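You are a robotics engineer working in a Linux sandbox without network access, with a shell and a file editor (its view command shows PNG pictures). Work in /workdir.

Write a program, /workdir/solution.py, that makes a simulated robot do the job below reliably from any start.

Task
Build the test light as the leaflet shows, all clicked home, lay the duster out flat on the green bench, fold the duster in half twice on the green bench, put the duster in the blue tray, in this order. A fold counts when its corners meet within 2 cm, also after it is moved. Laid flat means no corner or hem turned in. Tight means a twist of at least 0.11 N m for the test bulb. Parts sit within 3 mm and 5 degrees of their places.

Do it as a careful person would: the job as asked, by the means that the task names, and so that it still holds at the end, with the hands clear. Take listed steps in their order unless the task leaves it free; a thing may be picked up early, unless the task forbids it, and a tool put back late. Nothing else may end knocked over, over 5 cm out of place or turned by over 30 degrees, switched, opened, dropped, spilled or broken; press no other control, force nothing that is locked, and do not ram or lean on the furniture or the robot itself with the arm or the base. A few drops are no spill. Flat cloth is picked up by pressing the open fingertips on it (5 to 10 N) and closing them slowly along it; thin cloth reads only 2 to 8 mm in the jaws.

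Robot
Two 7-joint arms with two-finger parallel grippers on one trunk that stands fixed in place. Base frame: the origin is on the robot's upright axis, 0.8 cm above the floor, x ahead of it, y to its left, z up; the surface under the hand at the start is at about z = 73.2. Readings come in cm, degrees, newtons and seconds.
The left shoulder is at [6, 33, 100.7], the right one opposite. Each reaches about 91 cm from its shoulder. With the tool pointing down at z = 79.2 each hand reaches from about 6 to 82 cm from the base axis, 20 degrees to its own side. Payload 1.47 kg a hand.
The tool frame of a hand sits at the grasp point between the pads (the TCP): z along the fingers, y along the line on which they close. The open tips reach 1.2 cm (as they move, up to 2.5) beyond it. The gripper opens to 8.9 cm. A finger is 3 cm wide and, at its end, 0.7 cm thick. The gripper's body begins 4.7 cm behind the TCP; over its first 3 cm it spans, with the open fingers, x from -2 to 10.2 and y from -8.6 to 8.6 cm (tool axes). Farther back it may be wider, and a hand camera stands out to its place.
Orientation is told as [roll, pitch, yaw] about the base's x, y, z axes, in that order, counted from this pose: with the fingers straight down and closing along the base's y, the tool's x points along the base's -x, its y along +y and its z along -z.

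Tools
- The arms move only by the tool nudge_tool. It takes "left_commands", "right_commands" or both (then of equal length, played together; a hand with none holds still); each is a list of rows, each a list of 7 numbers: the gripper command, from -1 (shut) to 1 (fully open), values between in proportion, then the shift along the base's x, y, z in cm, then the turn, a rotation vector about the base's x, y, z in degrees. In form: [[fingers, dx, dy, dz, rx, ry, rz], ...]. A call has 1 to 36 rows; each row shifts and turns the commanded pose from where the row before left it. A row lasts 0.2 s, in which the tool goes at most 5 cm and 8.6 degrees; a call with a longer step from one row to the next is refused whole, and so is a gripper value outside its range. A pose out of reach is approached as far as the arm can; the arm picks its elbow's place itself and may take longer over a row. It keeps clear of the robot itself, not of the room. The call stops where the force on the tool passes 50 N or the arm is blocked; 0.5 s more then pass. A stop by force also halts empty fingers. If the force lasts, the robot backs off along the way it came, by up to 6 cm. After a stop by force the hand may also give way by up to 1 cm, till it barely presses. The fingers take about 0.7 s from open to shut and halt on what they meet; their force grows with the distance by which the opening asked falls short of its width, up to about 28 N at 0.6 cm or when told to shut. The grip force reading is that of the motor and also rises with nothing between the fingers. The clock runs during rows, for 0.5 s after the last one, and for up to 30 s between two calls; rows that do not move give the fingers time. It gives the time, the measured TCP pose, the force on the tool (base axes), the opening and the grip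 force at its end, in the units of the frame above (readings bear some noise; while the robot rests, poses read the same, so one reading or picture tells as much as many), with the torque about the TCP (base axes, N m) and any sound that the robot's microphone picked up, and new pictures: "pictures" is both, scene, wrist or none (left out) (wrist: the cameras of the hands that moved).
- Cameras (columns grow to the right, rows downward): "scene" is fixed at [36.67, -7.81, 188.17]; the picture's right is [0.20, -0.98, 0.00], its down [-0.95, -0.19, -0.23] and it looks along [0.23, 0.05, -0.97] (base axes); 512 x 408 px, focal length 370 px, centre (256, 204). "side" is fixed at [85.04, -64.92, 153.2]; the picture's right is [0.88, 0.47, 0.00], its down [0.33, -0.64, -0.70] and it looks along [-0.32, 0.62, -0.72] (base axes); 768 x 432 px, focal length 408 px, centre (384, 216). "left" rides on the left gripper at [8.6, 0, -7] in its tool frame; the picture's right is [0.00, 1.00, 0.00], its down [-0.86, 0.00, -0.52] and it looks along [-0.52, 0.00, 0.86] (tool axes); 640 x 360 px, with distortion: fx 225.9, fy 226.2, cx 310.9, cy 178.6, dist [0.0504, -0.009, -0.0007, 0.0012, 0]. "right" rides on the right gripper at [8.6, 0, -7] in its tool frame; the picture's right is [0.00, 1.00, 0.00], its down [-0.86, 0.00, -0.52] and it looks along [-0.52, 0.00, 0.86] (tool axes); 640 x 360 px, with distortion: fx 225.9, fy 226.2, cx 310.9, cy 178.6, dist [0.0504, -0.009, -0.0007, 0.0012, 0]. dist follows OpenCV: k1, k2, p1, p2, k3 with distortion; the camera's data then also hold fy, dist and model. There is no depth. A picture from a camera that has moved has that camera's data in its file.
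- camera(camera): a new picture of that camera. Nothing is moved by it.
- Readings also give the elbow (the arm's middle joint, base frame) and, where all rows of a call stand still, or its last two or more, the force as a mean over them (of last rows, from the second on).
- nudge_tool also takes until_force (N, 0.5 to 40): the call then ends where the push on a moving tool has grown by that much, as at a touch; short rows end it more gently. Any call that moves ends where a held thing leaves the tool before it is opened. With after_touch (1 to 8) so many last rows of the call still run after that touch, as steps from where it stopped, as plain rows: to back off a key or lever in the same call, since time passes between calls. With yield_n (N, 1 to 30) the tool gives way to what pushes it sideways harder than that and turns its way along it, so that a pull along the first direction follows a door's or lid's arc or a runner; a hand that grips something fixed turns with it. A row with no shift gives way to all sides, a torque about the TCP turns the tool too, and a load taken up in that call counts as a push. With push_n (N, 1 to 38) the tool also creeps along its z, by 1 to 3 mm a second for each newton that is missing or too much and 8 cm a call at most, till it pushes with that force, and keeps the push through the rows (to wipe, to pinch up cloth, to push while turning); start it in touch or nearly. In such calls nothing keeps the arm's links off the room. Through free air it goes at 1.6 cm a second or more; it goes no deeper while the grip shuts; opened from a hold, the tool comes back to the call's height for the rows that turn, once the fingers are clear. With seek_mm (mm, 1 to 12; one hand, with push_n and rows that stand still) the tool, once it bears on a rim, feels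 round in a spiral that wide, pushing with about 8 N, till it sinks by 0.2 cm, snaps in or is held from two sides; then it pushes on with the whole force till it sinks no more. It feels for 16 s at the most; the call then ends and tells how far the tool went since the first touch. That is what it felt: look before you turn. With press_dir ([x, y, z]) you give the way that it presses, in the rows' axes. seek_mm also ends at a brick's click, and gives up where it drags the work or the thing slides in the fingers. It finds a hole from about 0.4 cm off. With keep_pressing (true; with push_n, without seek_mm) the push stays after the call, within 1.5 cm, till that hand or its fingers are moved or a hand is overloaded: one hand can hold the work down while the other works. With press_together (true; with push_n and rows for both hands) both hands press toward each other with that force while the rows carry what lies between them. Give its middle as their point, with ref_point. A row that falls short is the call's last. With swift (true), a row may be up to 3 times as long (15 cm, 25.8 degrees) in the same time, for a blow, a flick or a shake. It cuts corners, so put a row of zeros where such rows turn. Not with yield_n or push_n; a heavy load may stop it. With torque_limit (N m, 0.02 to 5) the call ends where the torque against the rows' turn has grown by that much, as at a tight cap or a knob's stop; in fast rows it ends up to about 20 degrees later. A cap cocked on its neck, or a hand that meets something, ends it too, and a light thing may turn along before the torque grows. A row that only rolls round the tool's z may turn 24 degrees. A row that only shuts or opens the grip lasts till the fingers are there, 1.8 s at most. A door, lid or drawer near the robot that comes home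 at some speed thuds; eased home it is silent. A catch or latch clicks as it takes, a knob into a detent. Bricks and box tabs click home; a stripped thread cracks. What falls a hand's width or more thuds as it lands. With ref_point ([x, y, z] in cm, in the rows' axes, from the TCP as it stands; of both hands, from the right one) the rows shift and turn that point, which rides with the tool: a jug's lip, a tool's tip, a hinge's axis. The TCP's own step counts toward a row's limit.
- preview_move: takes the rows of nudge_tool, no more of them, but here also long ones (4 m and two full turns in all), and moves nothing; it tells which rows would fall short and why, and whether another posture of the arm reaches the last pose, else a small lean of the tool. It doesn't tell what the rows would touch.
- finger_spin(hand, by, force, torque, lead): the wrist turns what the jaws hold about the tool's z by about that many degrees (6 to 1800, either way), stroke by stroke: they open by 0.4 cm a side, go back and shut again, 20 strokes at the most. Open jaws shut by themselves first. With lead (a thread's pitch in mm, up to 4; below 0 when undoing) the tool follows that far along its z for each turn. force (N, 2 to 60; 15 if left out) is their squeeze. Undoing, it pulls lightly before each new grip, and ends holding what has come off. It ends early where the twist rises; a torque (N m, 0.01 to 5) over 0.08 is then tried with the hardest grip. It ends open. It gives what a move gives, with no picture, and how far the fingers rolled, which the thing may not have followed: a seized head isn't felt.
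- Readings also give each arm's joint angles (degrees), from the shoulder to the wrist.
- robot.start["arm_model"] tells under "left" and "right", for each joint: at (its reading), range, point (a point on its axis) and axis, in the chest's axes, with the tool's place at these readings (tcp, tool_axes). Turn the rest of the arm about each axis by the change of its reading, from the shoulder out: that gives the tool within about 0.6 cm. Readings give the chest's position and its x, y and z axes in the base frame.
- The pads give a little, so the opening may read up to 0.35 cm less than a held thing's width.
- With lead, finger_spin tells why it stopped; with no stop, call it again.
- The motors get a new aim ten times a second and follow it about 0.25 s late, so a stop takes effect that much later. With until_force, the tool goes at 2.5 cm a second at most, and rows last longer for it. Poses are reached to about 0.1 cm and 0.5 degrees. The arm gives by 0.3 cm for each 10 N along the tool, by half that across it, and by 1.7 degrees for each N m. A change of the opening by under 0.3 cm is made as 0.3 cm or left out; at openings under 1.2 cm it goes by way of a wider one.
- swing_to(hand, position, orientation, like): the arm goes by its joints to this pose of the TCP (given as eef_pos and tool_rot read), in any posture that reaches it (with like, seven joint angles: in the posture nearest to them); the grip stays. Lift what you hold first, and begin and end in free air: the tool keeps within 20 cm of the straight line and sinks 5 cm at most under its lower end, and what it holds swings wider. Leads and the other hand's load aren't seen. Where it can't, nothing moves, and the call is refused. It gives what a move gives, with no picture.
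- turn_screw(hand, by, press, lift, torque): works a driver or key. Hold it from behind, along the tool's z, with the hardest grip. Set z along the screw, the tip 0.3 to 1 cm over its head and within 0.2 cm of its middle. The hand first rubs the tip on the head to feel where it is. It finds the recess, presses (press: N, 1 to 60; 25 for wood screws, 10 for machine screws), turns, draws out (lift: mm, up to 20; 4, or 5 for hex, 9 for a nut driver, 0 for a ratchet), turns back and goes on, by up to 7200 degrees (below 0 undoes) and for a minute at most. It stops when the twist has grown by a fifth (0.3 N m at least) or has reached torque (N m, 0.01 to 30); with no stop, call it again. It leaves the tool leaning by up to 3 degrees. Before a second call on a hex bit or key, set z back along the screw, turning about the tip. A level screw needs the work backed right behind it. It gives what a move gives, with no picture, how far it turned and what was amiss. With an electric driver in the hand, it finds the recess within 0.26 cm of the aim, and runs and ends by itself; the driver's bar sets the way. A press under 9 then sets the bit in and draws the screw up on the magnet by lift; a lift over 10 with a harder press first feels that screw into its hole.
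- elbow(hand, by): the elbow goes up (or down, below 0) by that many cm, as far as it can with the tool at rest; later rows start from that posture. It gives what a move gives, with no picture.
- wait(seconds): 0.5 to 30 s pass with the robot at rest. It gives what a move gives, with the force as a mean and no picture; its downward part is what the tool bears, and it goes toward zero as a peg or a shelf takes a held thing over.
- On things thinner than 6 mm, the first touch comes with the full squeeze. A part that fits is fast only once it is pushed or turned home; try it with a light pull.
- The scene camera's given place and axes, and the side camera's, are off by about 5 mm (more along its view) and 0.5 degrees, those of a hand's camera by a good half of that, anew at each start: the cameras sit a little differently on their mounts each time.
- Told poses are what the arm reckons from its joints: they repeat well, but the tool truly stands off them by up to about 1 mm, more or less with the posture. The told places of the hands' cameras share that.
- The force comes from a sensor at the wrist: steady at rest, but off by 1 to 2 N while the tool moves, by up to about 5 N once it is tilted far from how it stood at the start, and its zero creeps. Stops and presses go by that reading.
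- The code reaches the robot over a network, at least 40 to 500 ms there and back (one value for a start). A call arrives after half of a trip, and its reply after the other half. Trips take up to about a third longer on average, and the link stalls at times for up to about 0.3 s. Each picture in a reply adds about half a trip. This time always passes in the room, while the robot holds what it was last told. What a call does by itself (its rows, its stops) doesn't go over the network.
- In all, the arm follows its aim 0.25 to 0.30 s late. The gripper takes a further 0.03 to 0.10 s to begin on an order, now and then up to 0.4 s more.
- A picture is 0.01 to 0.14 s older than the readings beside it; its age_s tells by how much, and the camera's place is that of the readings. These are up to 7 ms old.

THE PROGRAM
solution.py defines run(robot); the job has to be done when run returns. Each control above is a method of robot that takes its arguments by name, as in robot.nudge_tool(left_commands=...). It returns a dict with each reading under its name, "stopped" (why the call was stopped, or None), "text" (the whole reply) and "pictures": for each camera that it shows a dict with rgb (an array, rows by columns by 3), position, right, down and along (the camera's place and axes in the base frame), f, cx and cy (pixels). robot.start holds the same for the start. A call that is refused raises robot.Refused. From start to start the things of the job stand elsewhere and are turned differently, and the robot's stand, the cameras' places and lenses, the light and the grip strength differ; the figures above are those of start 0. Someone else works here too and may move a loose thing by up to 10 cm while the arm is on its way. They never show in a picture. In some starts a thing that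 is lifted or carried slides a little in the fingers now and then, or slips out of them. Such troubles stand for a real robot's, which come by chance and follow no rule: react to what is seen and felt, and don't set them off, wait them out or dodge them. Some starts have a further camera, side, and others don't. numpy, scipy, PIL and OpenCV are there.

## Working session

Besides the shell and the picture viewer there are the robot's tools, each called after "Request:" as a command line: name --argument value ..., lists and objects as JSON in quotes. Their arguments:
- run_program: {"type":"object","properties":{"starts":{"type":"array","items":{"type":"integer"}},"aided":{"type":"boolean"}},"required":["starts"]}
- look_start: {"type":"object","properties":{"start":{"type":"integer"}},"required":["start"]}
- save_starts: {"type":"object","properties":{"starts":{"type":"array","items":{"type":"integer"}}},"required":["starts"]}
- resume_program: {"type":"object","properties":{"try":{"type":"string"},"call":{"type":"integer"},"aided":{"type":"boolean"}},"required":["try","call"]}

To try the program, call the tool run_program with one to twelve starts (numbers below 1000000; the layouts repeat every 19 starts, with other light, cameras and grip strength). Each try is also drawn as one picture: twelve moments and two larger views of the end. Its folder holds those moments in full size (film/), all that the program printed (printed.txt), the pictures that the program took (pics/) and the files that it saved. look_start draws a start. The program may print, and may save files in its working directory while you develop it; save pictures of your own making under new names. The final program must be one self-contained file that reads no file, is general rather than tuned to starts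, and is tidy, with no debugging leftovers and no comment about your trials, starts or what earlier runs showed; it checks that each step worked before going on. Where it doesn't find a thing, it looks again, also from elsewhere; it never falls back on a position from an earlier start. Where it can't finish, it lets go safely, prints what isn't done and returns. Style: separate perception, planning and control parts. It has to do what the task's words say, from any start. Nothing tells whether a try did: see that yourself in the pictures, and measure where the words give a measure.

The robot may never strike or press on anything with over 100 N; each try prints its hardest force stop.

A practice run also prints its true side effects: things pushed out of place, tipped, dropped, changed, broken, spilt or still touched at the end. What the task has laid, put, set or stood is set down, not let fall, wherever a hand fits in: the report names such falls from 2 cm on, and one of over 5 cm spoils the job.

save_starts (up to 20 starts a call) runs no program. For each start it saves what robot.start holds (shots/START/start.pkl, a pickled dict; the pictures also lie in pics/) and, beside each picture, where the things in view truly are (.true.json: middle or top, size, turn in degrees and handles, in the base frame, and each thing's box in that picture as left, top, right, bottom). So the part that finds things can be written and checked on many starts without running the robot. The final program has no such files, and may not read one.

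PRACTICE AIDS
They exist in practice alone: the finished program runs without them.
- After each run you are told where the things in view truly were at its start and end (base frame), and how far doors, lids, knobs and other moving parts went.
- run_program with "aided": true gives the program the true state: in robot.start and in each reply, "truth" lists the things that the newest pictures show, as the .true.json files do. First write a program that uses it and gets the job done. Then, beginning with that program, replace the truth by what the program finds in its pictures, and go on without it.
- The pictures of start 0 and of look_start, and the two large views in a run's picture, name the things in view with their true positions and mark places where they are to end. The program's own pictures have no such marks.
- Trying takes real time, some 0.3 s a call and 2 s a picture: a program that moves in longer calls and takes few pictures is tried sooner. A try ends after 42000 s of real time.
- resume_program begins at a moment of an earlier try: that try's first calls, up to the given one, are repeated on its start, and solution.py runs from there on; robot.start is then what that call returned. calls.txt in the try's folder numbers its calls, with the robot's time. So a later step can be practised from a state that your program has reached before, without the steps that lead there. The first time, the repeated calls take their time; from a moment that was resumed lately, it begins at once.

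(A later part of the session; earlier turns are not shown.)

View /workdir/view/a.png

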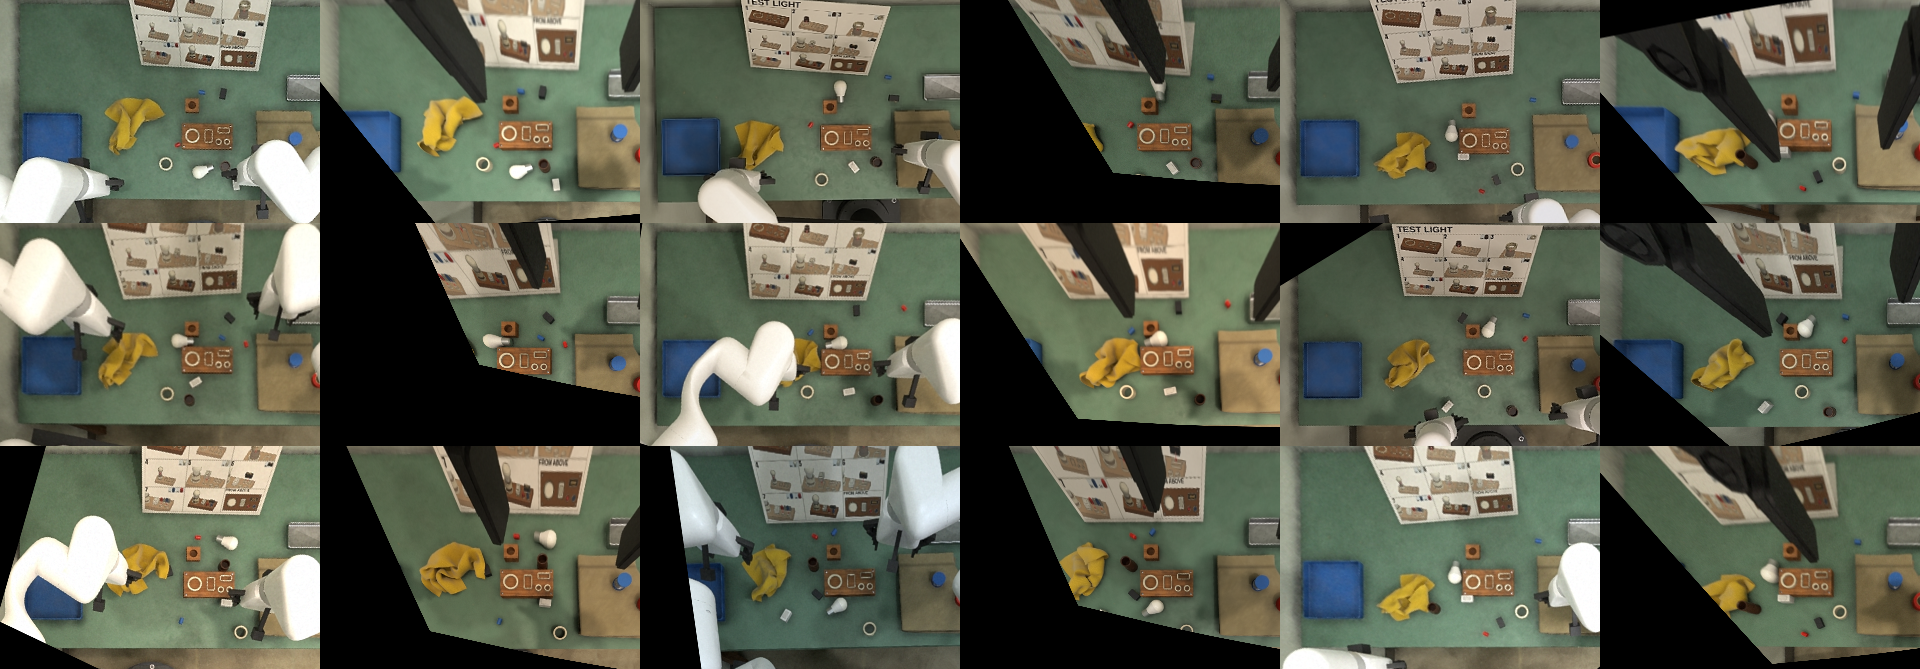

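```bash
cd /workdir && cat > src/10_models.py <<'E'
# ======================================================================================
# Shapes of the gripper, the kit, the duster and the tray
# ======================================================================================

FULL_OPENING = 8.88
PAD_HALF_WIDTH = 1.55
BOARD_SIZE = np.array([9.0, 18.0, 2.2])
RIM_TOP = 2.8
DUSTER_SIDE = 27.4
TRAY_SIDE, TRAY_HEIGHT, TRAY_FLOOR = 20.0, 2.8, 0.4


def tip_reach(opening):
    """How far the fingertips stand beyond the TCP."""
    return np.interp(opening, [0, 2.2, 3.3, 4.39, 5.5, 6.68, 7.8, 8.88], [2.5, 2.54, 2.48, 2.37, 2.2, 1.96, 1.63, 1.22])


def tips_at(point, rotation, opening=0.0):
    """The tool pose that puts the fingertips at a point."""
    return pose_of(np.asarray(point, float) - rotation[..., :3, 2] * tip_reach(opening), rotation[..., :3, :3])


def gripper_boxes(opening):
    """Low and high corners of boxes round one half of the gripper; the other half is mirrored in y."""
    tip, pad = tip_reach(opening), opening / 2
    return np.array([[(-PAD_HALF_WIDTH, pad, tip - 4), (PAD_HALF_WIDTH, pad + 0.68, tip)],
                     [(-0.9, pad, tip - 4), (0.9, pad + 1.25, tip - 0.85)],
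                     [(-1.4, pad, tip - 5.2), (1.4, pad + 2.4, tip - 3.9)],
                     [(-1.3, 0.6 * pad, -8.5), (1.3, min(pad + 4.9, 8.6), tip - 5.2)],
                     [(-3.4, -1, -26), (3.4, 5.1, -4.3)],
                     [(-6, -1, -26), (5, 3.5, -7.4)],
                     [(5, -1, -12), (11.8, 1.9, -6)]])


def box(low, high):
    return np.array(list(itertools.product(*zip(low, high))), float)


def slab(size_x, size_y, bottom, top):
    return box((-size_x / 2, -size_y / 2, bottom), (size_x / 2, size_y / 2, top))


def lathe(*profile, angles=range(0, 360, 15)):
    """Corners of a body turned about z from (height, radius) pairs."""
    return np.concatenate([at_height(heading(np.array(angles)) * radius, z) for z, radius in profile])


def tube(inner, outer, bottom, top):
    return [lathe(*itertools.product((bottom, top), (inner, outer)), angles=(a, a + 10, a + 20)) for a in range(0, 360, 20)]


def fence(size_x, size_y, wall, bottom, top):
    x, y = size_x / 2, size_y / 2
    return [box(low, (x + wall, y + wall, top)) * [side, side, 1] for side in (1, -1)
            for low in ((x, -y - wall, bottom), (-x - wall, y, bottom))]


def skin(pieces, step=0.4):
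    """Points spread over the faces of convex pieces."""
    points = []
    for piece in pieces:
        count = int(length(np.ptp(piece, axis=0)) / step) + 1
        weights = np.array([(i, j, count - i - j) for i in range(count + 1) for j in range(count + 1 - i)]) / count
        points.append((weights @ piece[ConvexHull(piece).simplices]).reshape(-1, 3))
    points = np.concatenate(points)
    return points[np.unique(np.round(points / step), axis=0, return_index=True)[1]]


@dataclass(eq=False)
class Part:
    """A part of the kit. Its frame has the origin under its middle and z up, as it sits in the test light."""

    name: str
    pieces: list
    colour: str
    seat: np.ndarray
    grip_height: float
    is_round: bool = True
    tilts: tuple = (0, 90, 180)

    def __post_init__(self):
        self.corners = np.concatenate(self.pieces)
        self.size = np.ptp(self.corners, axis=0)
        self.skin = skin(self.pieces)

    def middle(self, pose):
        return pose[..., :3, 3] + pose[..., :3, 2] * self.size[2] / 2

    def resting(self, place, yaw, tilt):
        """Its pose on the bench top; when it lies, its foot points along `yaw`."""
        rotation = turn(UP * (yaw - 90)) @ turn([tilt, 0, 0])
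        lowest = (self.corners @ rotation[2]).min()
        return pose_of(at_height(place[:2] - rotation[:2, 2] * self.size[2] / 2, -lowest), rotation)


def tilt_of(pose):
    return np.degrees(np.arccos(np.clip(pose[..., 2, 2], -1, 1)))


GLOBE_RADIUS, GLOBE_HEIGHT = 2.25, 5.55
GLOBE = lathe(*[(GLOBE_HEIGHT + z, r) for z, r in heading(np.arange(8, 180, 20.5)) * GLOBE_RADIUS])
HOLDER = Part("bulb holder", [lathe((0, 1.9), (1.8, 1.9)), lathe((1.8, 1.7), (4, 1.7))], "dark",
              pose_of((0, 5.48, 2.2)), 2.9)
RING = Part("skirt ring", tube(1.8, 2.3, 0, 1.8), "pale", pose_of((0, 5.48, 4.0)), 1.4, tilts=(0, 90))
BULB = Part("test bulb", [lathe((0, 0.5), (0.4, 1.25), (2.4, 1.25)), lathe((2.4, 1.3), (4.6, 2.03)), GLOBE], "pale",
            pose_of((0, 5.48, 4.75)), GLOBE_HEIGHT, tilts=(0, 80))
SWITCH = Part("switch", [slab(4, 2.2, 0, 2.0), slab(2.4, 1.3, 2.0, 2.3)], "pale",
              pose_of((0, -0.24, 2.2)), 1.7, is_round=False)
FUSE = Part("fuse bridge", [slab(3.6, 1.4, 0, 2.15)], "dark",
            pose_of((1.97, -5.52, 2.2), turn(UP * 90)), 1.7, is_round=False)
PROBE = Part("probe terminal", [lathe((0, 0.7), (2.2, 0.7))], "blue", pose_of((-2.0, -6.9, 2.2)), 1.7)
NEON = Part("pilot neon", [lathe((0, 0.7), (1.4, 0.7), (1.75, 0.6), (2.0, 0.36), (2.1, 0.1))], "red",
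            pose_of((-2.0, -3.9, 2.2)), 1.3, tilts=(0, 90))
KIT = (HOLDER, RING, BULB, SWITCH, FUSE, PROBE, NEON)
BOARD = slab(*BOARD_SIZE[:2], 0, BOARD_SIZE[2])


E
sed -i 's/from scipy.spatial import cKDTree/from scipy.spatial import ConvexHull, cKDTree/' src/00_head.py
python - <<'E'
s=open('/workdir/src/20_view.py').read()
s=s.replace('''    def sample(self, image''','''    def unhidden(self):
        """1 where the picture shows the room, 0 where the hand's own fingers are in the way."""
        mask = np.ones(self.rgb.shape[:2], np.uint8)
        if self.tool is not None:
            for corners, side in itertools.product(gripper_boxes(self.opening)[:5], (1, -1)):
                pixels = self.project(apply(self.tool, box(*corners) * [1, side, 1]))
                cv2.fillConvexPoly(mask, cv2.convexHull(np.clip(pixels, -4000, 4000).astype(np.int32)), 0)
        return cv2.erode(mask, np.ones((9, 9), np.uint8), borderValue=0).astype(np.float32)

    def sample(self, image''')
open('/workdir/src/20_view.py','w').write(s)
s=open('/workdir/src/40_arm.py').read()
i=s.index('    def solve')
s='''# ======================================================================================
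# Planning
# ======================================================================================


'''+s[:i]+'''    def refine(self, joints, poses, rounds, ease=np.ones(7)):
        """Moves the postures toward the tool poses, and tells which get there with room to spare."""
        for _ in range(rounds):
            tool, places, axes = self.chain(joints)
            twist = np.radians(turn_vector(poses[:, :3, :3] @ np.swapaxes(tool[:, :3, :3], 1, 2)))
            error = np.concatenate([(poses[:, :3, 3] - tool[:, :3, 3]) / 30, twist], 1)
            rates = np.concatenate([np.cross(axes, tool[:, None, :3, 3] - places) / 30, axes], 2) * ease[:, None]
            normal = rates @ np.swapaxes(rates, 1, 2) + 1e-3 * np.eye(7)
            step = ease * np.degrees(np.linalg.solve(normal, rates @ error[..., None])[..., 0])
            joints = joints + step * np.minimum(1, 20 / (np.abs(step).max(1, keepdims=True) + 1e-9))
        inside = np.all((joints > self.low + 6) & (joints < self.high - 6), 1)
        return joints, inside & (length(error) < 2e-3) & (joints[:, 3] > 24) & (joints[:, 3] < 168)

    def solve(self, poses):
        """Elbow-up postures for tool poses (n, 4, 4), and which of them are reached."""
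        joints = np.tile([0.0, 15, 0, 105, 0, 60, 0], (len(poses), 1))
        wrist = poses[:, :3, 3] - 24 * poses[:, :3, 2]
        joints[:, 0] = bearing(wrist - self.shoulder) * np.sign(self.axes[0, 2])
        tool, _, axes = self.chain(joints)
        roll = np.swapaxes(tool[:, :3, :3], 1, 2) @ poses[:, :3, :3]
        sense = np.sign(np.sum(axes[:, 6] * tool[:, :3, 2], 1))
        joints[:, 6] = sense * np.degrees(np.arctan2(roll[:, 1, 0] - roll[:, 0, 1], roll[:, 0, 0] + roll[:, 1, 1]))
        return self.refine(joints, poses, 16, np.array([1, 1, 0.5, 1, 1, 1, 1]))

    def follow(self, joints, poses):
        """The postures that the arm passes from `joints` along the poses, or None if it can't follow them."""
        postures = [np.array([joints], float)]
        for pose in poses:
            posture, reached = self.refine(postures[-1], pose[None], 4)
            if not reached[0]:
                return None
            postures.append(posture)
        return np.concatenate(postures)


'''
open('/workdir/src/40_arm.py','w').write(s)
E
cat > src/45_space.py <<'E'
class Space:
    """The obstacles on the bench and the wall beside it, and ways for a hand among them."""

    def __init__(self, points, wall):
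        self.points, self.wall = points.astype(np.float32), wall
        self.tree = cKDTree(points)

    def clearance(self, poses, opening, load=None):
        """Distance of the gripper and its load (points in the tool frame) from the obstacles, up to 3 cm."""
        boxes = gripper_boxes(opening).astype(np.float32)
        middles, halves = boxes.mean(1)[:, None], np.diff(boxes, axis=1) / 2
        bulk = np.concatenate([box(*corners) * [1, side, 1] for corners in boxes[2:] for side in (1, -1)])
        gaps = []
        for pose in poses:
            outline = apply(pose, bulk)
            gap = min(3.0, 3 * outline[:, 2].min(), self.wall - 1 - outline[:, 1].max())
            local = (self.points - pose[:3, 3].astype(np.float32)) @ pose[:3, :3].astype(np.float32)
            local[:, 1] = np.abs(local[:, 1])
            local = local[(local[:, 2] < 5.5) & (local[:, 1] < 11.5) & (np.abs(local[:, 0] - 3) < 12)]
            beyond = np.abs(local - middles) - halves
            gap = (length(np.maximum(beyond, 0)) + np.minimum(beyond.max(-1), 0)).min(initial=gap)
            if load is not None:
                carried = apply(pose, load)
                gap = min(gap, carried[:, 2].min(), self.tree.query(carried, distance_upper_bound=3)[0].min())
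            gaps.append(gap)
        return np.array(gaps)

    def elbow_room(self, hand, joints):
        """How far the arm's middle joints keep from the wall."""
        return self.wall - apply(inverse(hand.frame), hand.arm.chain(joints)[1][:, 2:6])[..., 1].max(1)

    def strain(self, hand, poses):
        """A cost for holding each pose: it grows near the arm's limits and is infinite beyond them."""
        joints, reached = hand.arm.solve(hand.frame @ np.asarray(poses))
        spare = np.minimum(joints - hand.arm.low, hand.arm.high - joints)
        spare[:, 3] = np.minimum(joints[:, 3] - 22, 172 - joints[:, 3])
        cost = np.sum(np.maximum(30 - spare, 0) ** 2, 1) / 300
        return np.where(reached & (spare[:, 3] > 6) & (self.elbow_room(hand, joints) > 13), cost, np.inf)

    def best(self, hand, options, costs, opening, margin, roomy=1.0):
        """Index and cost of the cheapest option (a list of poses) that the hand reaches clear of everything."""
        options, costs = np.asarray(options), np.asarray(costs, float)
        order, choice, lowest = np.argsort(costs), None, np.inf
        for first in range(0, len(order), 40):
            batch = order[first:first + 40]
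            batch = batch[costs[batch] < lowest]
            if not len(batch):
                break
            strains = self.strain(hand, options[batch].reshape(-1, 4, 4)).reshape(len(batch), -1).max(1)
            for index, cost in zip(batch, costs[batch] + strains):
                if cost < lowest:
                    gap = self.clearance(options[index], opening).min()
                    cost += 3 * max(roomy - gap, 0)
                    if gap >= margin and cost < lowest:
                        choice, lowest = index, cost
        return choice, lowest

    def can_follow(self, hand, poses):
        postures = hand.arm.follow(hand.read("joint angles"), hand.frame @ np.asarray(poses))
        if postures is None:
            return False
        room = self.elbow_room(hand, postures)
        return room.min() > min(12, room[0] - 0.3)

    def route(self, hand, goal, opening, load=None):
        """Stations of the lowest clear way to the goal that the arm can follow, or None."""
        start = hand.aim
        margin = min(1.5, self.clearance([start, goal], opening, load).min() - 0.15)
        for inward, level in sorted(itertools.product((0, 0.25, 0.6, 1), (0, 9, 13, 17, 21, 26)), key=lambda k: 20 * k[0] + k[1]):
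            stations = []
            for end in (start, goal):
                arm = end[:2, 3] - hand.shoulder[:2]
                lifted = raised(end, max(level - end[2, 3], 0))
                stations.append(shifted(lifted, at_height(inward * (unit(arm) * 50 - arm), 0)))
            poses = hand.path(start, stations + [goal], 2.5)
            if self.clearance(poses, opening, load).min() >= margin and self.can_follow(hand, poses):
                return stations + [goal]
        return None

    def hides(self, eyes, target):
        """Whether an obstacle stands between each eye and the target."""
        lines = target + unit(eyes - target)[:, None] * np.arange(1.5, 14, 0.5)[:, None]
        return self.tree.query(lines, distance_upper_bound=1)[0].min(1) < 0.9

    def viewpoint(self, hand, points, distance, direction=UP, roll=None):
        """A tool pose from which the camera sees the points, from about that distance and direction."""
        target = np.mean(points, 0)
        outward, camera = hand.outward(target), hand.camera_model()
        unhidden = cv2.erode(camera.unhidden(), np.ones((15, 15), np.uint8))
        sights = unit([(x, y, 1) for x in (0, -0.4, 0.4) for y in (-0.2, -0.42, 0.03)]) @ hand.mount[:3, :3].T
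        present = wrap(azimuth_and_lean(hand.aim)[0] - outward)
        poses, costs = [], []
        for azimuth in range(-140, 141, 20):
            side, away = heading(outward + azimuth), heading(outward)
            turning = abs(azimuth - present) / 150 if roll is None else abs(azimuth - roll) / 25
            for lean, sight, far in itertools.product((0 * side, 18 * side, 35 * side, -15 * side, 20 * away, 38 * away),
                                                      sights, (1, 1.25)):
                rotation = attitude(outward + azimuth, lean)
                ray = rotation @ sight
                poses.append(pose_of(target - ray * distance * far - rotation @ hand.mount[:3, 3], rotation))
                costs.append(turning + length(lean) / 70 + 12 * length(ray + unit(direction)) ** 2 + 5 * (far - 1)
                             + abs(sight[1]))
        poses, costs = np.array(poses), np.array(costs)
        seen = camera.sample(unhidden, (np.asarray(points) - poses[:, None, :3, 3]) @ poses[:, :3, :3]).mean(1)
        costs += 3 * self.hides((poses @ hand.mount)[:, :3, 3], target) + 40 * (1 - seen)
        costs[poses[:, 2, 3] < 6] = np.inf
        choice, _ = self.best(hand, poses[:, None], costs, FULL_OPENING, 1.5)
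        if choice is None:
            raise Mishap("the hand's camera can't be brought there")
        return poses[choice]


E
python - <<'E'
s=open('/workdir/src/60_hand.py').read()
s=s.replace('''    def row(self, start''','''    def path(self, start, stations, step):
        poses = [start]
        for station in stations:
            if len(poses) == 1 or not np.allclose(station, poses[-1]):
                poses += self.way(poses[-1], station, step)
        return poses

    def row(self, start''')
s=s.replace('''        poses = [self.aim]
        for station in stations:
            poses += self.way(poses[-1], station, step)
        self.commanded''','''        poses = self.path(self.aim, stations, step)
        self.commanded''')
s=s.replace('''    def view(self):''','''    def travel(self, space, goal, opening=None, load=None):
        """Goes to the goal by a way that is clear of the obstacles."""
        width = max(self.opening, opening or 0)
        stations = space.route(self, goal, width, load)
        if stations is None:
            raise Mishap("there is no clear way for the hand")
        self.move(*stations, opening=opening, step=4.5 if load is None else 3)

    def camera_model(self):
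        """The hand's camera in the tool frame, with the fingers open."""
        return View(self.link.robot.start["pictures"][self.side], self.mount, np.eye(4), FULL_OPENING)

    def view(self):''')
open('/workdir/src/60_hand.py','w').write(s)
E
cat > dev/e8.py <<'E'
TN={HOLDER:'bulb holder',RING:'skirt ring',BULB:'test bulb',SWITCH:'switch module',FUSE:'fuse bridge',PROBE:'probe terminal',NEON:'pilot neon'}
def run(robot):
    L,l,r,F=rig(robot); pos=lambda n:apply(inverse(F),TRUTH[n]['centre'])
    pts=[skin([BOARD]),skin([box((25,-18,0),(40,24,27)),box((-18,-50,0),(12,-17,6)),box((-13,45,0),(7,65,3)),slab(24,24,0,6)+pos('duster')*[1,1,0]],1)]
    for p,n in TN.items(): pts.append(skin([slab(*[max(p.size)*.8]*2,0,2*pos(n)[2])])+pos(n)*[1,1,0])
    S=Space(np.concatenate(pts),68.5)
    try:
        ready(l,r); h=l if length(r.shoulder[:2]-[0,5])>68 and length(l.shoulder[:2]-[0,5])<68 else r
        if h is r: l.travel(S,easy(l,[-5,47,22],0))
        def look(tag,points,dist,d=UP,roll=None,S2=None,**e):
            t=time.process_time(); P=(S2 or S).viewpoint(h,points,dist,d,roll); t1=time.process_time(); h.travel(S,P,8.88); L.call('wait',seconds=.5); v=h.view(); keep(v,tag,frame=F,mount=h.mount,**e)
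            log(tag,'%.1f %.1f'%(t1-t,time.process_time()-t1),L.reading['clock'],unit(v.eye-np.mean(points,0)),unit(d),(h.read('joint angles')-h.arm.solve((F@P)[None])[0][0]).round(0))
        o=h.outward([0,0])
        for x in(-11,12): look('survey',slab(20,50,0,1)+[x,2,0],32,unit([-.15,0,1]))
        for roll,a in((-110,180),(-55,-90),(0,None),(55,180),(110,90)):
            look('cal',BOARD[1::2],17,UP if a is None else unit([*heading(o+a)*.55,1]),roll)
        for p,n in TN.items():
            c=pos(n); look(n.split()[-1],slab(5,5,-1,1)+c,15,c=c)
            if p in(FUSE,PROBE,NEON):
                y=TRUTH[n]['yaw']-bearing(F[:3,0])+(90 if p is FUSE else 0)
                for a in(0,180): look(n.split()[-1],slab(3,3,-1,1)+c,14,unit([*heading(y+a),1]),c=c)
    except Exception as e: log('EXC',repr(e))
E
./build.sh dev/ch.py dev/e8.py
```

```text
(no output)
```

Request:
run_program --starts '[1,3,4,7,8,12,16,17]' --aided true

```text
start 1: the program ran to its end; ended at 124 s after 63 calls; force stops 0; side effects: none; picture: runs/059_start1/film.png
truly, at the start (base frame, cm): skirt ring middle [32.5, 29.6, 75.0], turned 155.0 degrees; bulb holder middle [39.8, 10.4, 76.1], turned 42.0 degrees; test bulb middle [64.1, 24.6, 75.9], turned -124.0 degrees; switch module middle [37.6, 18.4, 75.2], turned -50.0 degrees; fuse bridge middle [62.9, 5.2, 74.8], turned -92.0 degrees; pilot neon middle [51.8, 34.4, 74.8], turned 148.0 degrees; probe terminal middle [70.4, 7.7, 74.8], turned -98.0 degrees; duster middle [41.4, 54.1, 75.7], its own corners [[33.3, 58.2, 74.1], [37.4, 51.0, 74.2], [43.9, 49.3, 77.6], [49.5, 61.7, 74.3]], 31% lying open; green bench top [61.6, 4.1, 74.1], turned -86.0 degrees; blue tray top [41.5, 76.4, 74.5], turned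 -86.0 degrees; solder reel middle [49.0, -8.8, 78.4], turned -86.0 degrees; folded beige shorts middle [45.9, -11.6, 76.5], turned -85.0 degrees; folded beige shorts middle [44.2, -13.2, 74.8], turned -87.0 degrees; red tape middle [43.1, -17.7, 78.2], turned -86.0 degrees; dish middle [67.9, -13.5, 75.2], turned -86.0 degrees; blue tray middle [41.5, 76.4, 75.5], turned -86.0 degrees
truly, at the end (base frame, cm): skirt ring middle [32.5, 29.6, 75.0], turned 155.0 degrees; bulb holder middle [39.8, 10.4, 76.1], turned 42.0 degrees; test bulb middle [64.1, 24.6, 75.9], turned -124.0 degrees; switch module middle [37.6, 18.4, 75.2], turned -50.0 degrees; fuse bridge middle [62.9, 5.2, 74.8], turned -92.0 degrees; pilot neon middle [51.8, 34.4, 74.8], turned 148.0 degrees; probe terminal middle [70.4, 7.7, 74.8], turned -98.0 degrees; duster middle [41.4, 54.1, 75.7], its own corners [[33.3, 58.2, 74.1], [37.4, 51.0, 74.2], [43.9, 49.3, 77.6], [49.5, 61.7, 74.3]], 31% lying open; green bench top [61.6, 4.1, 74.1], turned -86.0 degrees; blue tray top [41.5, 76.4, 74.5], turned -86.0 degrees; red tape middle [43.1, -17.7, 78.2], turned -86.0 degrees; grey shorts middle [54.0, -53.0, 77.4], its own corners (two of the hem, then the upper outer ends) [[49.4, -52.2, 74.2], [51.2, -65.1, 74.2], [61.6, -64.3, 74.6], [63.1, -49.3, 74.3]], the middle of its top edge [56.5, -60.4, 74.2], 18% lying open; leaflet middle [80.6, 35.9, 87.3], turned -91.0 degrees; folded beige shorts middle [45.9, -11.6, 76.5], turned -85.0 degrees; solder reel middle [49.0, -8.8, 78.4], turned -86.0 degrees; folded beige shorts middle [44.2, -13.2, 74.8], turned -87.0 degrees

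start 3: the program ran to its end; ended at 99 s after 64 calls; force stops 0; side effects: none; picture: runs/059_start3/film.png
truly, at the start (base frame, cm): skirt ring middle [58.5, -18.9, 75.1], turned 69.0 degrees; bulb holder middle [63.5, 11.7, 76.2], turned -37.0 degrees; test bulb middle [75.1, 2.7, 76.0], turned 40.0 degrees; switch module middle [65.4, -0.3, 75.3], turned 173.0 degrees; fuse bridge middle [55.7, -10.9, 74.9], turned -163.0 degrees; pilot neon middle [52.4, -5.1, 74.9], turned -121.0 degrees; probe terminal middle [82.8, -27.8, 74.9], turned 73.0 degrees; duster middle [67.5, 21.6, 76.1], its own corners [[64.5, 31.3, 74.2], [61.4, 21.5, 74.3], [67.3, 20.0, 77.4], [77.1, 22.6, 74.4]], 27% lying open; green bench top [80.2, -28.3, 74.2], turned -97.0 degrees; blue tray top [74.4, 46.5, 74.6], turned -97.0 degrees; folded beige shorts middle [61.8, -40.7, 76.6], turned -96.0 degrees; solder reel middle [65.3, -38.6, 78.5], turned -97.0 degrees; folded beige shorts middle [59.7, -41.9, 74.9], turned -98.0 degrees; red tape middle [57.8, -46.2, 78.3], turned -97.0 degrees
truly, at the end (base frame, cm): skirt ring middle [58.5, -18.9, 75.1], turned 69.0 degrees; bulb holder middle [63.5, 11.7, 76.2], turned -37.0 degrees; test bulb middle [75.1, 2.7, 76.0], turned 40.0 degrees; switch module middle [65.4, -0.3, 75.3], turned 173.0 degrees; fuse bridge middle [55.7, -10.9, 74.9], turned -163.0 degrees; pilot neon middle [52.4, -5.1, 74.9], turned -121.0 degrees; probe terminal middle [82.8, -27.8, 74.9], turned 73.0 degrees; duster middle [67.5, 21.6, 76.1], its own corners [[64.5, 31.3, 74.2], [61.4, 21.5, 74.3], [67.3, 20.0, 77.4], [77.1, 22.6, 74.4]], 27% lying open; green bench top [80.2, -28.3, 74.2], turned -97.0 degrees; blue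 tray top [74.4, 46.5, 74.6], turned -97.0 degrees; blue tray middle [74.4, 46.5, 75.6], turned -97.0 degrees; folded beige shorts middle [61.8, -40.7, 76.6], turned -96.0 degrees; solder reel middle [65.3, -38.6, 78.5], turned -97.0 degrees; folded beige shorts middle [59.7, -41.9, 74.9], turned -98.0 degrees

start 4: the program ran to its end; ended at 102 s after 64 calls; force stops 0; side effects: none; picture: runs/059_start4/film.png
truly, at the start (base frame, cm): skirt ring middle [35.9, -24.2, 75.1], turned 78.0 degrees; bulb holder middle [42.2, 2.9, 76.2], turned -35.0 degrees; test bulb middle [66.7, 3.6, 76.2], turned 118.0 degrees; switch module middle [43.8, -22.6, 75.4], turned 171.0 degrees; fuse bridge middle [38.2, -12.1, 74.9], turned -1.0 degrees; pilot neon middle [37.5, -6.5, 74.9], turned 15.0 degrees; probe terminal middle [57.4, -13.9, 74.9], turned 80.0 degrees; duster middle [56.2, 17.5, 76.0], its own corners [[49.1, 25.4, 74.5], [50.8, 15.9, 74.4], [56.4, 13.4, 77.7], [62.1, 22.8, 74.3]], 27% lying open; green bench top [63.7, -33.4, 74.2], turned -93.0 degrees; blue tray top [51.9, 40.6, 74.6], turned -93.0 degrees; solder reel middle [49.6, -44.8, 78.6], turned -93.0 degrees; folded beige shorts middle [46.3, -47.3, 76.7], turned -91.0 degrees; folded beige shorts middle [44.3, -48.7, 75.0], turned -94.0 degrees; red tape middle [42.8, -53.0, 78.4], turned -93.0 degrees; dish middle [67.9, -51.7, 75.3], turned -93.0 degrees
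truly, at the end (base frame, cm): skirt ring middle [35.9, -24.2, 75.1], turned 78.0 degrees; bulb holder middle [42.2, 2.9, 76.2], turned -35.0 degrees; test bulb middle [66.7, 3.6, 76.2], turned 118.0 degrees; switch module middle [43.8, -22.6, 75.4], turned 171.0 degrees; fuse bridge middle [38.2, -12.1, 74.9], turned -1.0 degrees; pilot neon middle [37.5, -6.5, 74.9], turned 15.0 degrees; probe terminal middle [57.4, -13.9, 74.9], turned 80.0 degrees; duster middle [56.2, 17.5, 76.0], its own corners [[49.1, 25.4, 74.5], [50.8, 15.9, 74.4], [56.4, 13.4, 77.7], [62.1, 22.8, 74.3]], 27% lying open; green bench top [63.7, -33.4, 74.2], turned -93.0 degrees; blue tray top [51.9, 40.6, 74.6], turned -93.0 degrees; blue tray middle [51.9, 40.6, 75.6], turned -93.0 degrees; solder reel middle [49.6, -44.8, 78.6], turned -93.0 degrees; folded beige shorts middle [46.3, -47.3, 76.7], turned -91.0 degrees; folded beige shorts middle [44.3, -48.7, 75.0], turned -94.0 degrees; red tape middle [42.8, -53.0, 78.4], turned -93.0 degrees

start 7: the program ran to its end; ended at 9 s after 3 calls; force stops 0; side effects: none; picture: runs/059_start7/film.png
truly, at the start (base frame, cm): skirt ring middle [37.2, 1.5, 74.5], turned 119.0 degrees; bulb holder middle [36.5, -6.6, 75.6], turned 66.0 degrees; test bulb middle [56.5, -0.3, 75.5], turned -125.0 degrees; switch module middle [43.1, -7.6, 74.8], turned 42.0 degrees; fuse bridge middle [68.3, -15.0, 74.3], turned 59.0 degrees; pilot neon middle [60.3, -22.5, 74.3], turned -152.0 degrees; probe terminal middle [60.8, -13.8, 74.3], turned -110.0 degrees; duster middle [45.6, 19.7, 75.5], its own corners [[35.0, 22.8, 73.7], [42.5, 15.8, 73.7], [50.0, 7.5, 74.9], [48.8, 27.8, 73.8]], 32% lying open; green bench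 top [67.4, -26.0, 73.6], turned -79.0 degrees; blue tray top [39.1, 43.4, 74.0], turned -79.0 degrees; solder reel middle [56.4, -40.3, 77.9], turned -79.0 degrees; folded beige shorts middle [53.7, -43.4, 76.0], turned -78.0 degrees; folded beige shorts middle [52.1, -45.2, 74.4], turned -81.0 degrees; red tape middle [51.6, -49.8, 77.8], turned -79.0 degrees; dish middle [75.7, -42.7, 74.7], turned -79.0 degrees; blue tray middle [39.1, 43.4, 75.0], turned -79.0 degrees
truly, at the end (base frame, cm): skirt ring middle [37.2, 1.5, 74.5], turned 119.0 degrees; bulb holder middle [36.5, -6.6, 75.6], turned 66.0 degrees; test bulb middle [56.5, -0.3, 75.5], turned -125.0 degrees; switch module middle [43.1, -7.6, 74.8], turned 42.0 degrees; fuse bridge middle [68.3, -15.0, 74.3], turned 59.0 degrees; pilot neon middle [60.3, -22.5, 74.3], turned -152.0 degrees; probe terminal middle [60.8, -13.8, 74.3], turned -110.0 degrees; duster middle [45.6, 19.7, 75.5], its own corners [[35.0, 22.8, 73.7], [42.5, 15.8, 73.7], [50.0, 7.5, 74.9], [48.8, 27.8, 73.8]], 32% lying open; green bench top [67.4, -26.0, 73.6], turned -79.0 degrees; blue tray top [39.1, 43.4, 74.0], turned -79.0 degrees; solder reel middle [56.4, -40.3, 77.9], turned -79.0 degrees; folded beige shorts middle [53.7, -43.4, 76.0], turned -78.0 degrees; folded beige shorts middle [52.1, -45.2, 74.4], turned -81.0 degrees; red tape middle [51.6, -49.8, 77.8], turned -79.0 degrees; blue tray middle [39.1, 43.4, 75.0], turned -79.0 degrees; dish middle [75.7, -42.7, 74.7], turned -79.0 degrees

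start 8: the program ran to its end; ended at 47 s after 22 calls; force stops 0; side effects: none; picture: runs/059_start8/film.png
truly, at the start (base frame, cm): skirt ring middle [42.4, 8.3, 73.9], turned 146.0 degrees; bulb holder middle [40.4, -16.7, 75.0], turned 95.0 degrees; test bulb middle [59.8, -1.3, 74.9], turned 77.0 degrees; switch module middle [43.1, -6.6, 74.2], turned -167.0 degrees; fuse bridge middle [72.6, -8.4, 73.7], turned -174.0 degrees; pilot neon middle [74.3, -25.4, 73.7], turned -142.0 degrees; probe terminal middle [64.0, 7.9, 73.7], turned -40.0 degrees; duster middle [51.1, 13.9, 74.9], its own corners [[43.7, 21.1, 73.1], [48.2, 12.1, 73.2], [53.3, 9.7, 76.1], [55.9, 21.2, 73.1]], 29% lying open; green bench top [66.9, -23.2, 73.0], turned -88.0 degrees; blue tray top [48.8, 49.6, 73.4], turned -88.0 degrees; solder reel middle [53.9, -35.8, 77.3], turned -88.0 degrees; folded beige shorts middle [50.7, -38.5, 75.4], turned -86.0 degrees; folded beige shorts middle [48.9, -40.0, 73.8], turned -89.0 degrees; red tape middle [47.7, -44.5, 77.2], turned -88.0 degrees; blue tray middle [48.8, 49.6, 74.4], turned -88.0 degrees
truly, at the end (base frame, cm): skirt ring middle [42.4, 8.3, 73.9], turned 146.0 degrees; bulb holder middle [40.4, -16.7, 75.0], turned 95.0 degrees; test bulb middle [59.8, -1.3, 74.9], turned 77.0 degrees; switch module middle [43.1, -6.6, 74.2], turned -167.0 degrees; fuse bridge middle [72.6, -8.4, 73.7], turned -174.0 degrees; pilot neon middle [74.3, -25.4, 73.7], turned -142.0 degrees; probe terminal middle [64.0, 7.9, 73.7], turned -40.0 degrees; duster middle [51.1, 13.9, 74.9], its own corners [[43.7, 21.1, 73.1], [48.2, 12.1, 73.2], [53.3, 9.7, 76.1], [55.9, 21.2, 73.1]], 29% lying open; green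 bench top [66.9, -23.2, 73.0], turned -88.0 degrees; blue tray top [48.8, 49.6, 73.4], turned -88.0 degrees; solder reel middle [53.9, -35.8, 77.3], turned -88.0 degrees; blue tray middle [48.8, 49.6, 74.4], turned -88.0 degrees; folded beige shorts middle [50.7, -38.5, 75.4], turned -86.0 degrees; folded beige shorts middle [48.9, -40.0, 73.8], turned -89.0 degrees; red tape middle [47.7, -44.5, 77.2], turned -88.0 degrees; dish middle [72.6, -41.0, 74.1], turned -88.0 degrees

start 12: the program ran to its end; ended at 9 s after 3 calls; force stops 0; side effects: none; picture: runs/059_start12/film.png
truly, at the start (base frame, cm): skirt ring middle [38.7, -24.3, 74.6], turned -28.0 degrees; bulb holder middle [60.7, -13.9, 75.7], turned -117.0 degrees; test bulb middle [69.2, -13.1, 75.6], turned 78.0 degrees; switch module middle [48.0, -17.3, 74.9], turned -175.0 degrees; fuse bridge middle [55.5, 4.9, 74.4], turned 29.0 degrees; pilot neon middle [69.2, -2.9, 74.4], turned -84.0 degrees; probe terminal middle [38.8, -2.8, 74.4], turned 172.0 degrees; duster middle [53.1, 16.5, 75.4], its own corners [[43.3, 20.3, 73.8], [48.2, 11.2, 73.8], [52.7, 5.4, 73.8], [59.4, 22.8, 73.9]], 35% lying open; green bench top [69.0, -25.7, 73.7], turned -79.0 degrees; blue tray top [40.4, 43.6, 74.1], turned -79.0 degrees; solder reel middle [58.0, -40.0, 78.0], turned -79.0 degrees; folded beige shorts middle [55.2, -43.2, 76.1], turned -78.0 degrees; blue tray middle [40.4, 43.6, 75.1], turned -79.0 degrees; folded beige shorts middle [53.7, -45.0, 74.5], turned -81.0 degrees; red tape middle [53.2, -49.6, 77.9], turned -79.0 degrees
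truly, at the end (base frame, cm): skirt ring middle [38.7, -24.3, 74.6], turned -28.0 degrees; bulb holder middle [60.7, -13.9, 75.7], turned -117.0 degrees; test bulb middle [69.2, -13.1, 75.6], turned 78.0 degrees; switch module middle [48.0, -17.3, 74.9], turned -175.0 degrees; fuse bridge middle [55.5, 4.9, 74.4], turned 29.0 degrees; pilot neon middle [69.2, -2.9, 74.4], turned -84.0 degrees; probe terminal middle [38.8, -2.8, 74.4], turned 172.0 degrees; duster middle [53.1, 16.5, 75.4], its own corners [[43.3, 20.3, 73.8], [48.2, 11.2, 73.8], [52.7, 5.4, 73.8], [59.4, 22.8, 73.9]], 35% lying open; green bench top [69.0, -25.7, 73.7], turned -79.0 degrees; blue tray top [40.4, 43.6, 74.1], turned -79.0 degrees; solder reel middle [58.0, -40.0, 78.0], turned -79.0 degrees; folded beige shorts middle [55.2, -43.2, 76.1], turned -78.0 degrees; folded beige shorts middle [53.7, -45.0, 74.5], turned -81.0 degrees; red tape middle [53.2, -49.6, 77.9], turned -79.0 degrees; blue tray middle [40.4, 43.6, 75.1], turned -79.0 degrees; dish middle [77.3, -42.4, 74.8], turned -79.0 degrees

start 16: the program ran to its end; ended at 105 s after 65 calls; force stops 0; side effects: none; picture: runs/059_start16/film.png
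truly, at the start (base frame, cm): skirt ring middle [36.4, 0.4, 75.1], turned -64.0 degrees; bulb holder middle [54.6, 24.3, 76.2], turned 142.0 degrees; test bulb middle [41.4, 13.3, 76.1], turned 180.0 degrees; switch module middle [35.3, 30.5, 75.4], turned 71.0 degrees; fuse bridge middle [44.9, 21.2, 74.9], turned 59.0 degrees; pilot neon middle [65.0, 25.9, 74.9], turned 72.0 degrees; probe terminal middle [67.9, 19.6, 74.9], turned -24.0 degrees; duster middle [48.5, 39.1, 75.8], its own corners [[38.8, 40.5, 74.3], [46.3, 34.9, 74.3], [50.8, 37.5, 77.3], [50.8, 50.3, 74.5]], 29% lying open; green bench top [67.2, -4.9, 74.2], turned -78.0 degrees; blue tray top [36.8, 63.7, 74.6], turned -78.0 degrees; solder reel middle [56.6, -19.5, 78.6], turned -78.0 degrees; folded beige shorts middle [54.0, -22.7, 76.6], turned -76.0 degrees; folded beige shorts middle [52.5, -24.5, 75.0], turned -79.0 degrees; red tape middle [52.1, -29.2, 78.4], turned -78.0 degrees; blue tray middle [36.8, 63.7, 75.6], turned -78.0 degrees
truly, at the end (base frame, cm): skirt ring middle [36.4, 0.4, 75.1], turned -64.0 degrees; bulb holder middle [54.6, 24.3, 76.2], turned 142.0 degrees; test bulb middle [41.4, 13.3, 76.1], turned 180.0 degrees; switch module middle [35.3, 30.5, 75.4], turned 71.0 degrees; fuse bridge middle [44.9, 21.2, 74.9], turned 59.0 degrees; pilot neon middle [65.0, 25.9, 74.9], turned 72.0 degrees; probe terminal middle [67.9, 19.6, 74.9], turned -24.0 degrees; duster middle [48.5, 39.1, 75.8], its own corners [[38.8, 40.5, 74.3], [46.3, 34.9, 74.3], [50.8, 37.5, 77.3], [50.8, 50.3, 74.5]], 29% lying open; green bench top [67.2, -4.9, 74.2], turned -78.0 degrees; blue tray top [36.8, 63.7, 74.6], turned -78.0 degrees; leaflet middle [80.5, 25.6, 87.5], turned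 -78.0 degrees; blue tray middle [36.8, 63.7, 75.6], turned -78.0 degrees; solder reel middle [56.6, -19.5, 78.6], turned -78.0 degrees; folded beige shorts middle [54.0, -22.7, 76.6], turned -76.0 degrees

start 17: the program ran to its end; ended at 121 s after 64 calls; force stops 0; side effects: none; picture: runs/059_start17/film.png
truly, at the start (base frame, cm): skirt ring middle [47.5, -20.7, 75.0], turned -105.0 degrees; bulb holder middle [44.0, -10.1, 76.1], turned 86.0 degrees; test bulb middle [66.4, -5.6, 78.0], turned -78.0 degrees; switch module middle [49.1, -14.3, 75.2], turned -2.0 degrees; fuse bridge middle [70.8, 1.2, 74.8], turned 74.0 degrees; pilot neon middle [49.3, -0.8, 74.8], turned -160.0 degrees; probe terminal middle [47.4, -4.8, 74.8], turned -27.0 degrees; duster middle [58.9, 19.4, 75.6], its own corners [[50.6, 23.6, 74.1], [56.0, 15.1, 74.2], [63.3, 19.4, 76.8], [64.8, 29.7, 74.2]], 29% lying open; green bench top [72.4, -30.2, 74.1], turned -90.0 degrees; blue tray top [57.7, 43.3, 74.5], turned -90.0 degrees; solder reel middle [58.9, -42.2, 78.4], turned -90.0 degrees; folded beige shorts middle [55.6, -44.7, 76.5], turned -89.0 degrees; folded beige shorts middle [53.8, -46.2, 74.8], turned -92.0 degrees; red tape middle [52.4, -50.7, 78.2], turned -90.0 degrees; blue tray middle [57.7, 43.3, 75.5], turned -90.0 degrees
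truly, at the end (base frame, cm): skirt ring middle [47.5, -20.7, 75.0], turned -105.0 degrees; bulb holder middle [44.0, -10.1, 76.1], turned 86.0 degrees; test bulb middle [66.4, -5.6, 78.0], turned -78.0 degrees; switch module middle [49.1, -14.3, 75.2], turned -2.0 degrees; fuse bridge middle [70.8, 1.2, 74.8], turned 74.0 degrees; pilot neon middle [49.3, -0.8, 74.8], turned -160.0 degrees; probe terminal middle [47.4, -4.8, 74.8], turned -27.0 degrees; duster middle [58.9, 19.4, 75.6], its own corners [[50.6, 23.6, 74.1], [56.0, 15.1, 74.2], [63.3, 19.4, 76.8], [64.8, 29.7, 74.2]], 29% lying open; green bench top [72.4, -30.2, 74.1], turned -90.0 degrees; blue tray top [57.7, 43.3, 74.5], turned -90.0 degrees; blue tray middle [57.7, 43.3, 75.5], turned -90.0 degrees; solder reel middle [58.9, -42.2, 78.4], turned -90.0 degrees; folded beige shorts middle [55.6, -44.7, 76.5], turned -89.0 degrees; folded beige shorts middle [53.8, -46.2, 74.8], turned -92.0 degrees; leaflet middle [92.3, -7.5, 87.3], turned -95.0 degrees; red tape middle [52.4, -50.7, 78.2], turned -90.0 degrees
```

```bash
cd /workdir && for d in runs/059_*; do echo $d $(ls $d/v | wc -l) $(tail -1 $d/log.txt | cut -c1-150); done; head -9 runs/059_start4/log.txt | cut -c1-130
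```

```text
runs/059_start1 20 108 neon 0.1 0.1 123.7 [ 0.52 -0.37 0.77] [ 0.57 -0.42 0.71] [-33. 4. 35. -0. -14. 1. 10.]
runs/059_start12 0 8 EXC Mishap('there is no clear way for the hand')
runs/059_start16 20 94 neon 0.1 0.1 104.3 [-0.41 -0.5 0.77] [-0.35 -0.61 0.71] [-25. 7. 38. -3. -45. 9. 22.]
runs/059_start17 20 104 neon 0.1 0.1 120.7 [0.59 0.25 0.77] [0.66 0.24 0.71] [ 1. -0. -1. 0. 0. -0. -0.]
runs/059_start3 20 90 neon 0.1 0.1 98.5 [0.18 0.63 0.76] [0.29 0.65 0.71] [-49. 26. 68. -4. -48. 16. 31.]
runs/059_start4 20 92 neon 0.1 0.1 102.3 [-0.62 -0.2 0.76] [-0.67 -0.22 0.71] [-63. -4. 64. 1. 12. -2. -9.]
runs/059_start7 0 8 EXC Mishap('there is no clear way for the hand')
runs/059_start8 6 40 EXC Mishap('there is no clear way for the hand')
  13 survey 0.1 0.0 15.3 [ 0.03 -0.    1.  ] [-0.15  0.    0.99] [-40.  -7.  37.   1.  27.  -2. -21.]
  17 survey 0.1 0.0 19.5 [-0.04  0.    1.  ] [-0.15  0.    0.99] [-46.   2.  47.  -1.  -8.   3.   6.]
  21 cal 0.1 0.0 24.8 [-0.37 -0.06  0.93] [-0.44 -0.2   0.88] [-43.   5.  46.  -1. -12.   8.   9.]
  26 cal 0.1 0.0 29.8 [ 0.17 -0.43  0.88] [ 0.2  -0.44  0.88] [-50.   3.  48.  -1. -21.   1.  16.]
  29 cal 0.1 0.0 33.2 [0.03 0.   1.  ] [0. 0. 1.] [-54.   0.  54.  -0.   0.   0.  -0.]
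  33 cal 0.1 0.0 38.2 [-0.39 -0.21  0.9 ] [-0.44 -0.2   0.88] [-18.  -0.  18.  -0.   1.   1.  -1.]
  38 cal 0.1 0.0 42.9 [-0.45  0.31  0.84] [-0.2   0.44  0.88] [-28.   2.  29.   0. -12.   1.   8.]
  41 holder 0.1 0.0 45.9 [-0.04  0.01  1.  ] [0. 0. 1.] [-31.   5.  35.   1. -21.  -2.  14.]
  44 ring 0.1 0.0 49.3 [-0.14  0.05  0.99] [0. 0. 1.] [-31.  -1.  32.  -0.   7.   0.  -5.]ls: cannot access 'runs/059_start12/v': No such file or directory
ls: cannot access 'runs/059_start7/v': No such file or directory
```

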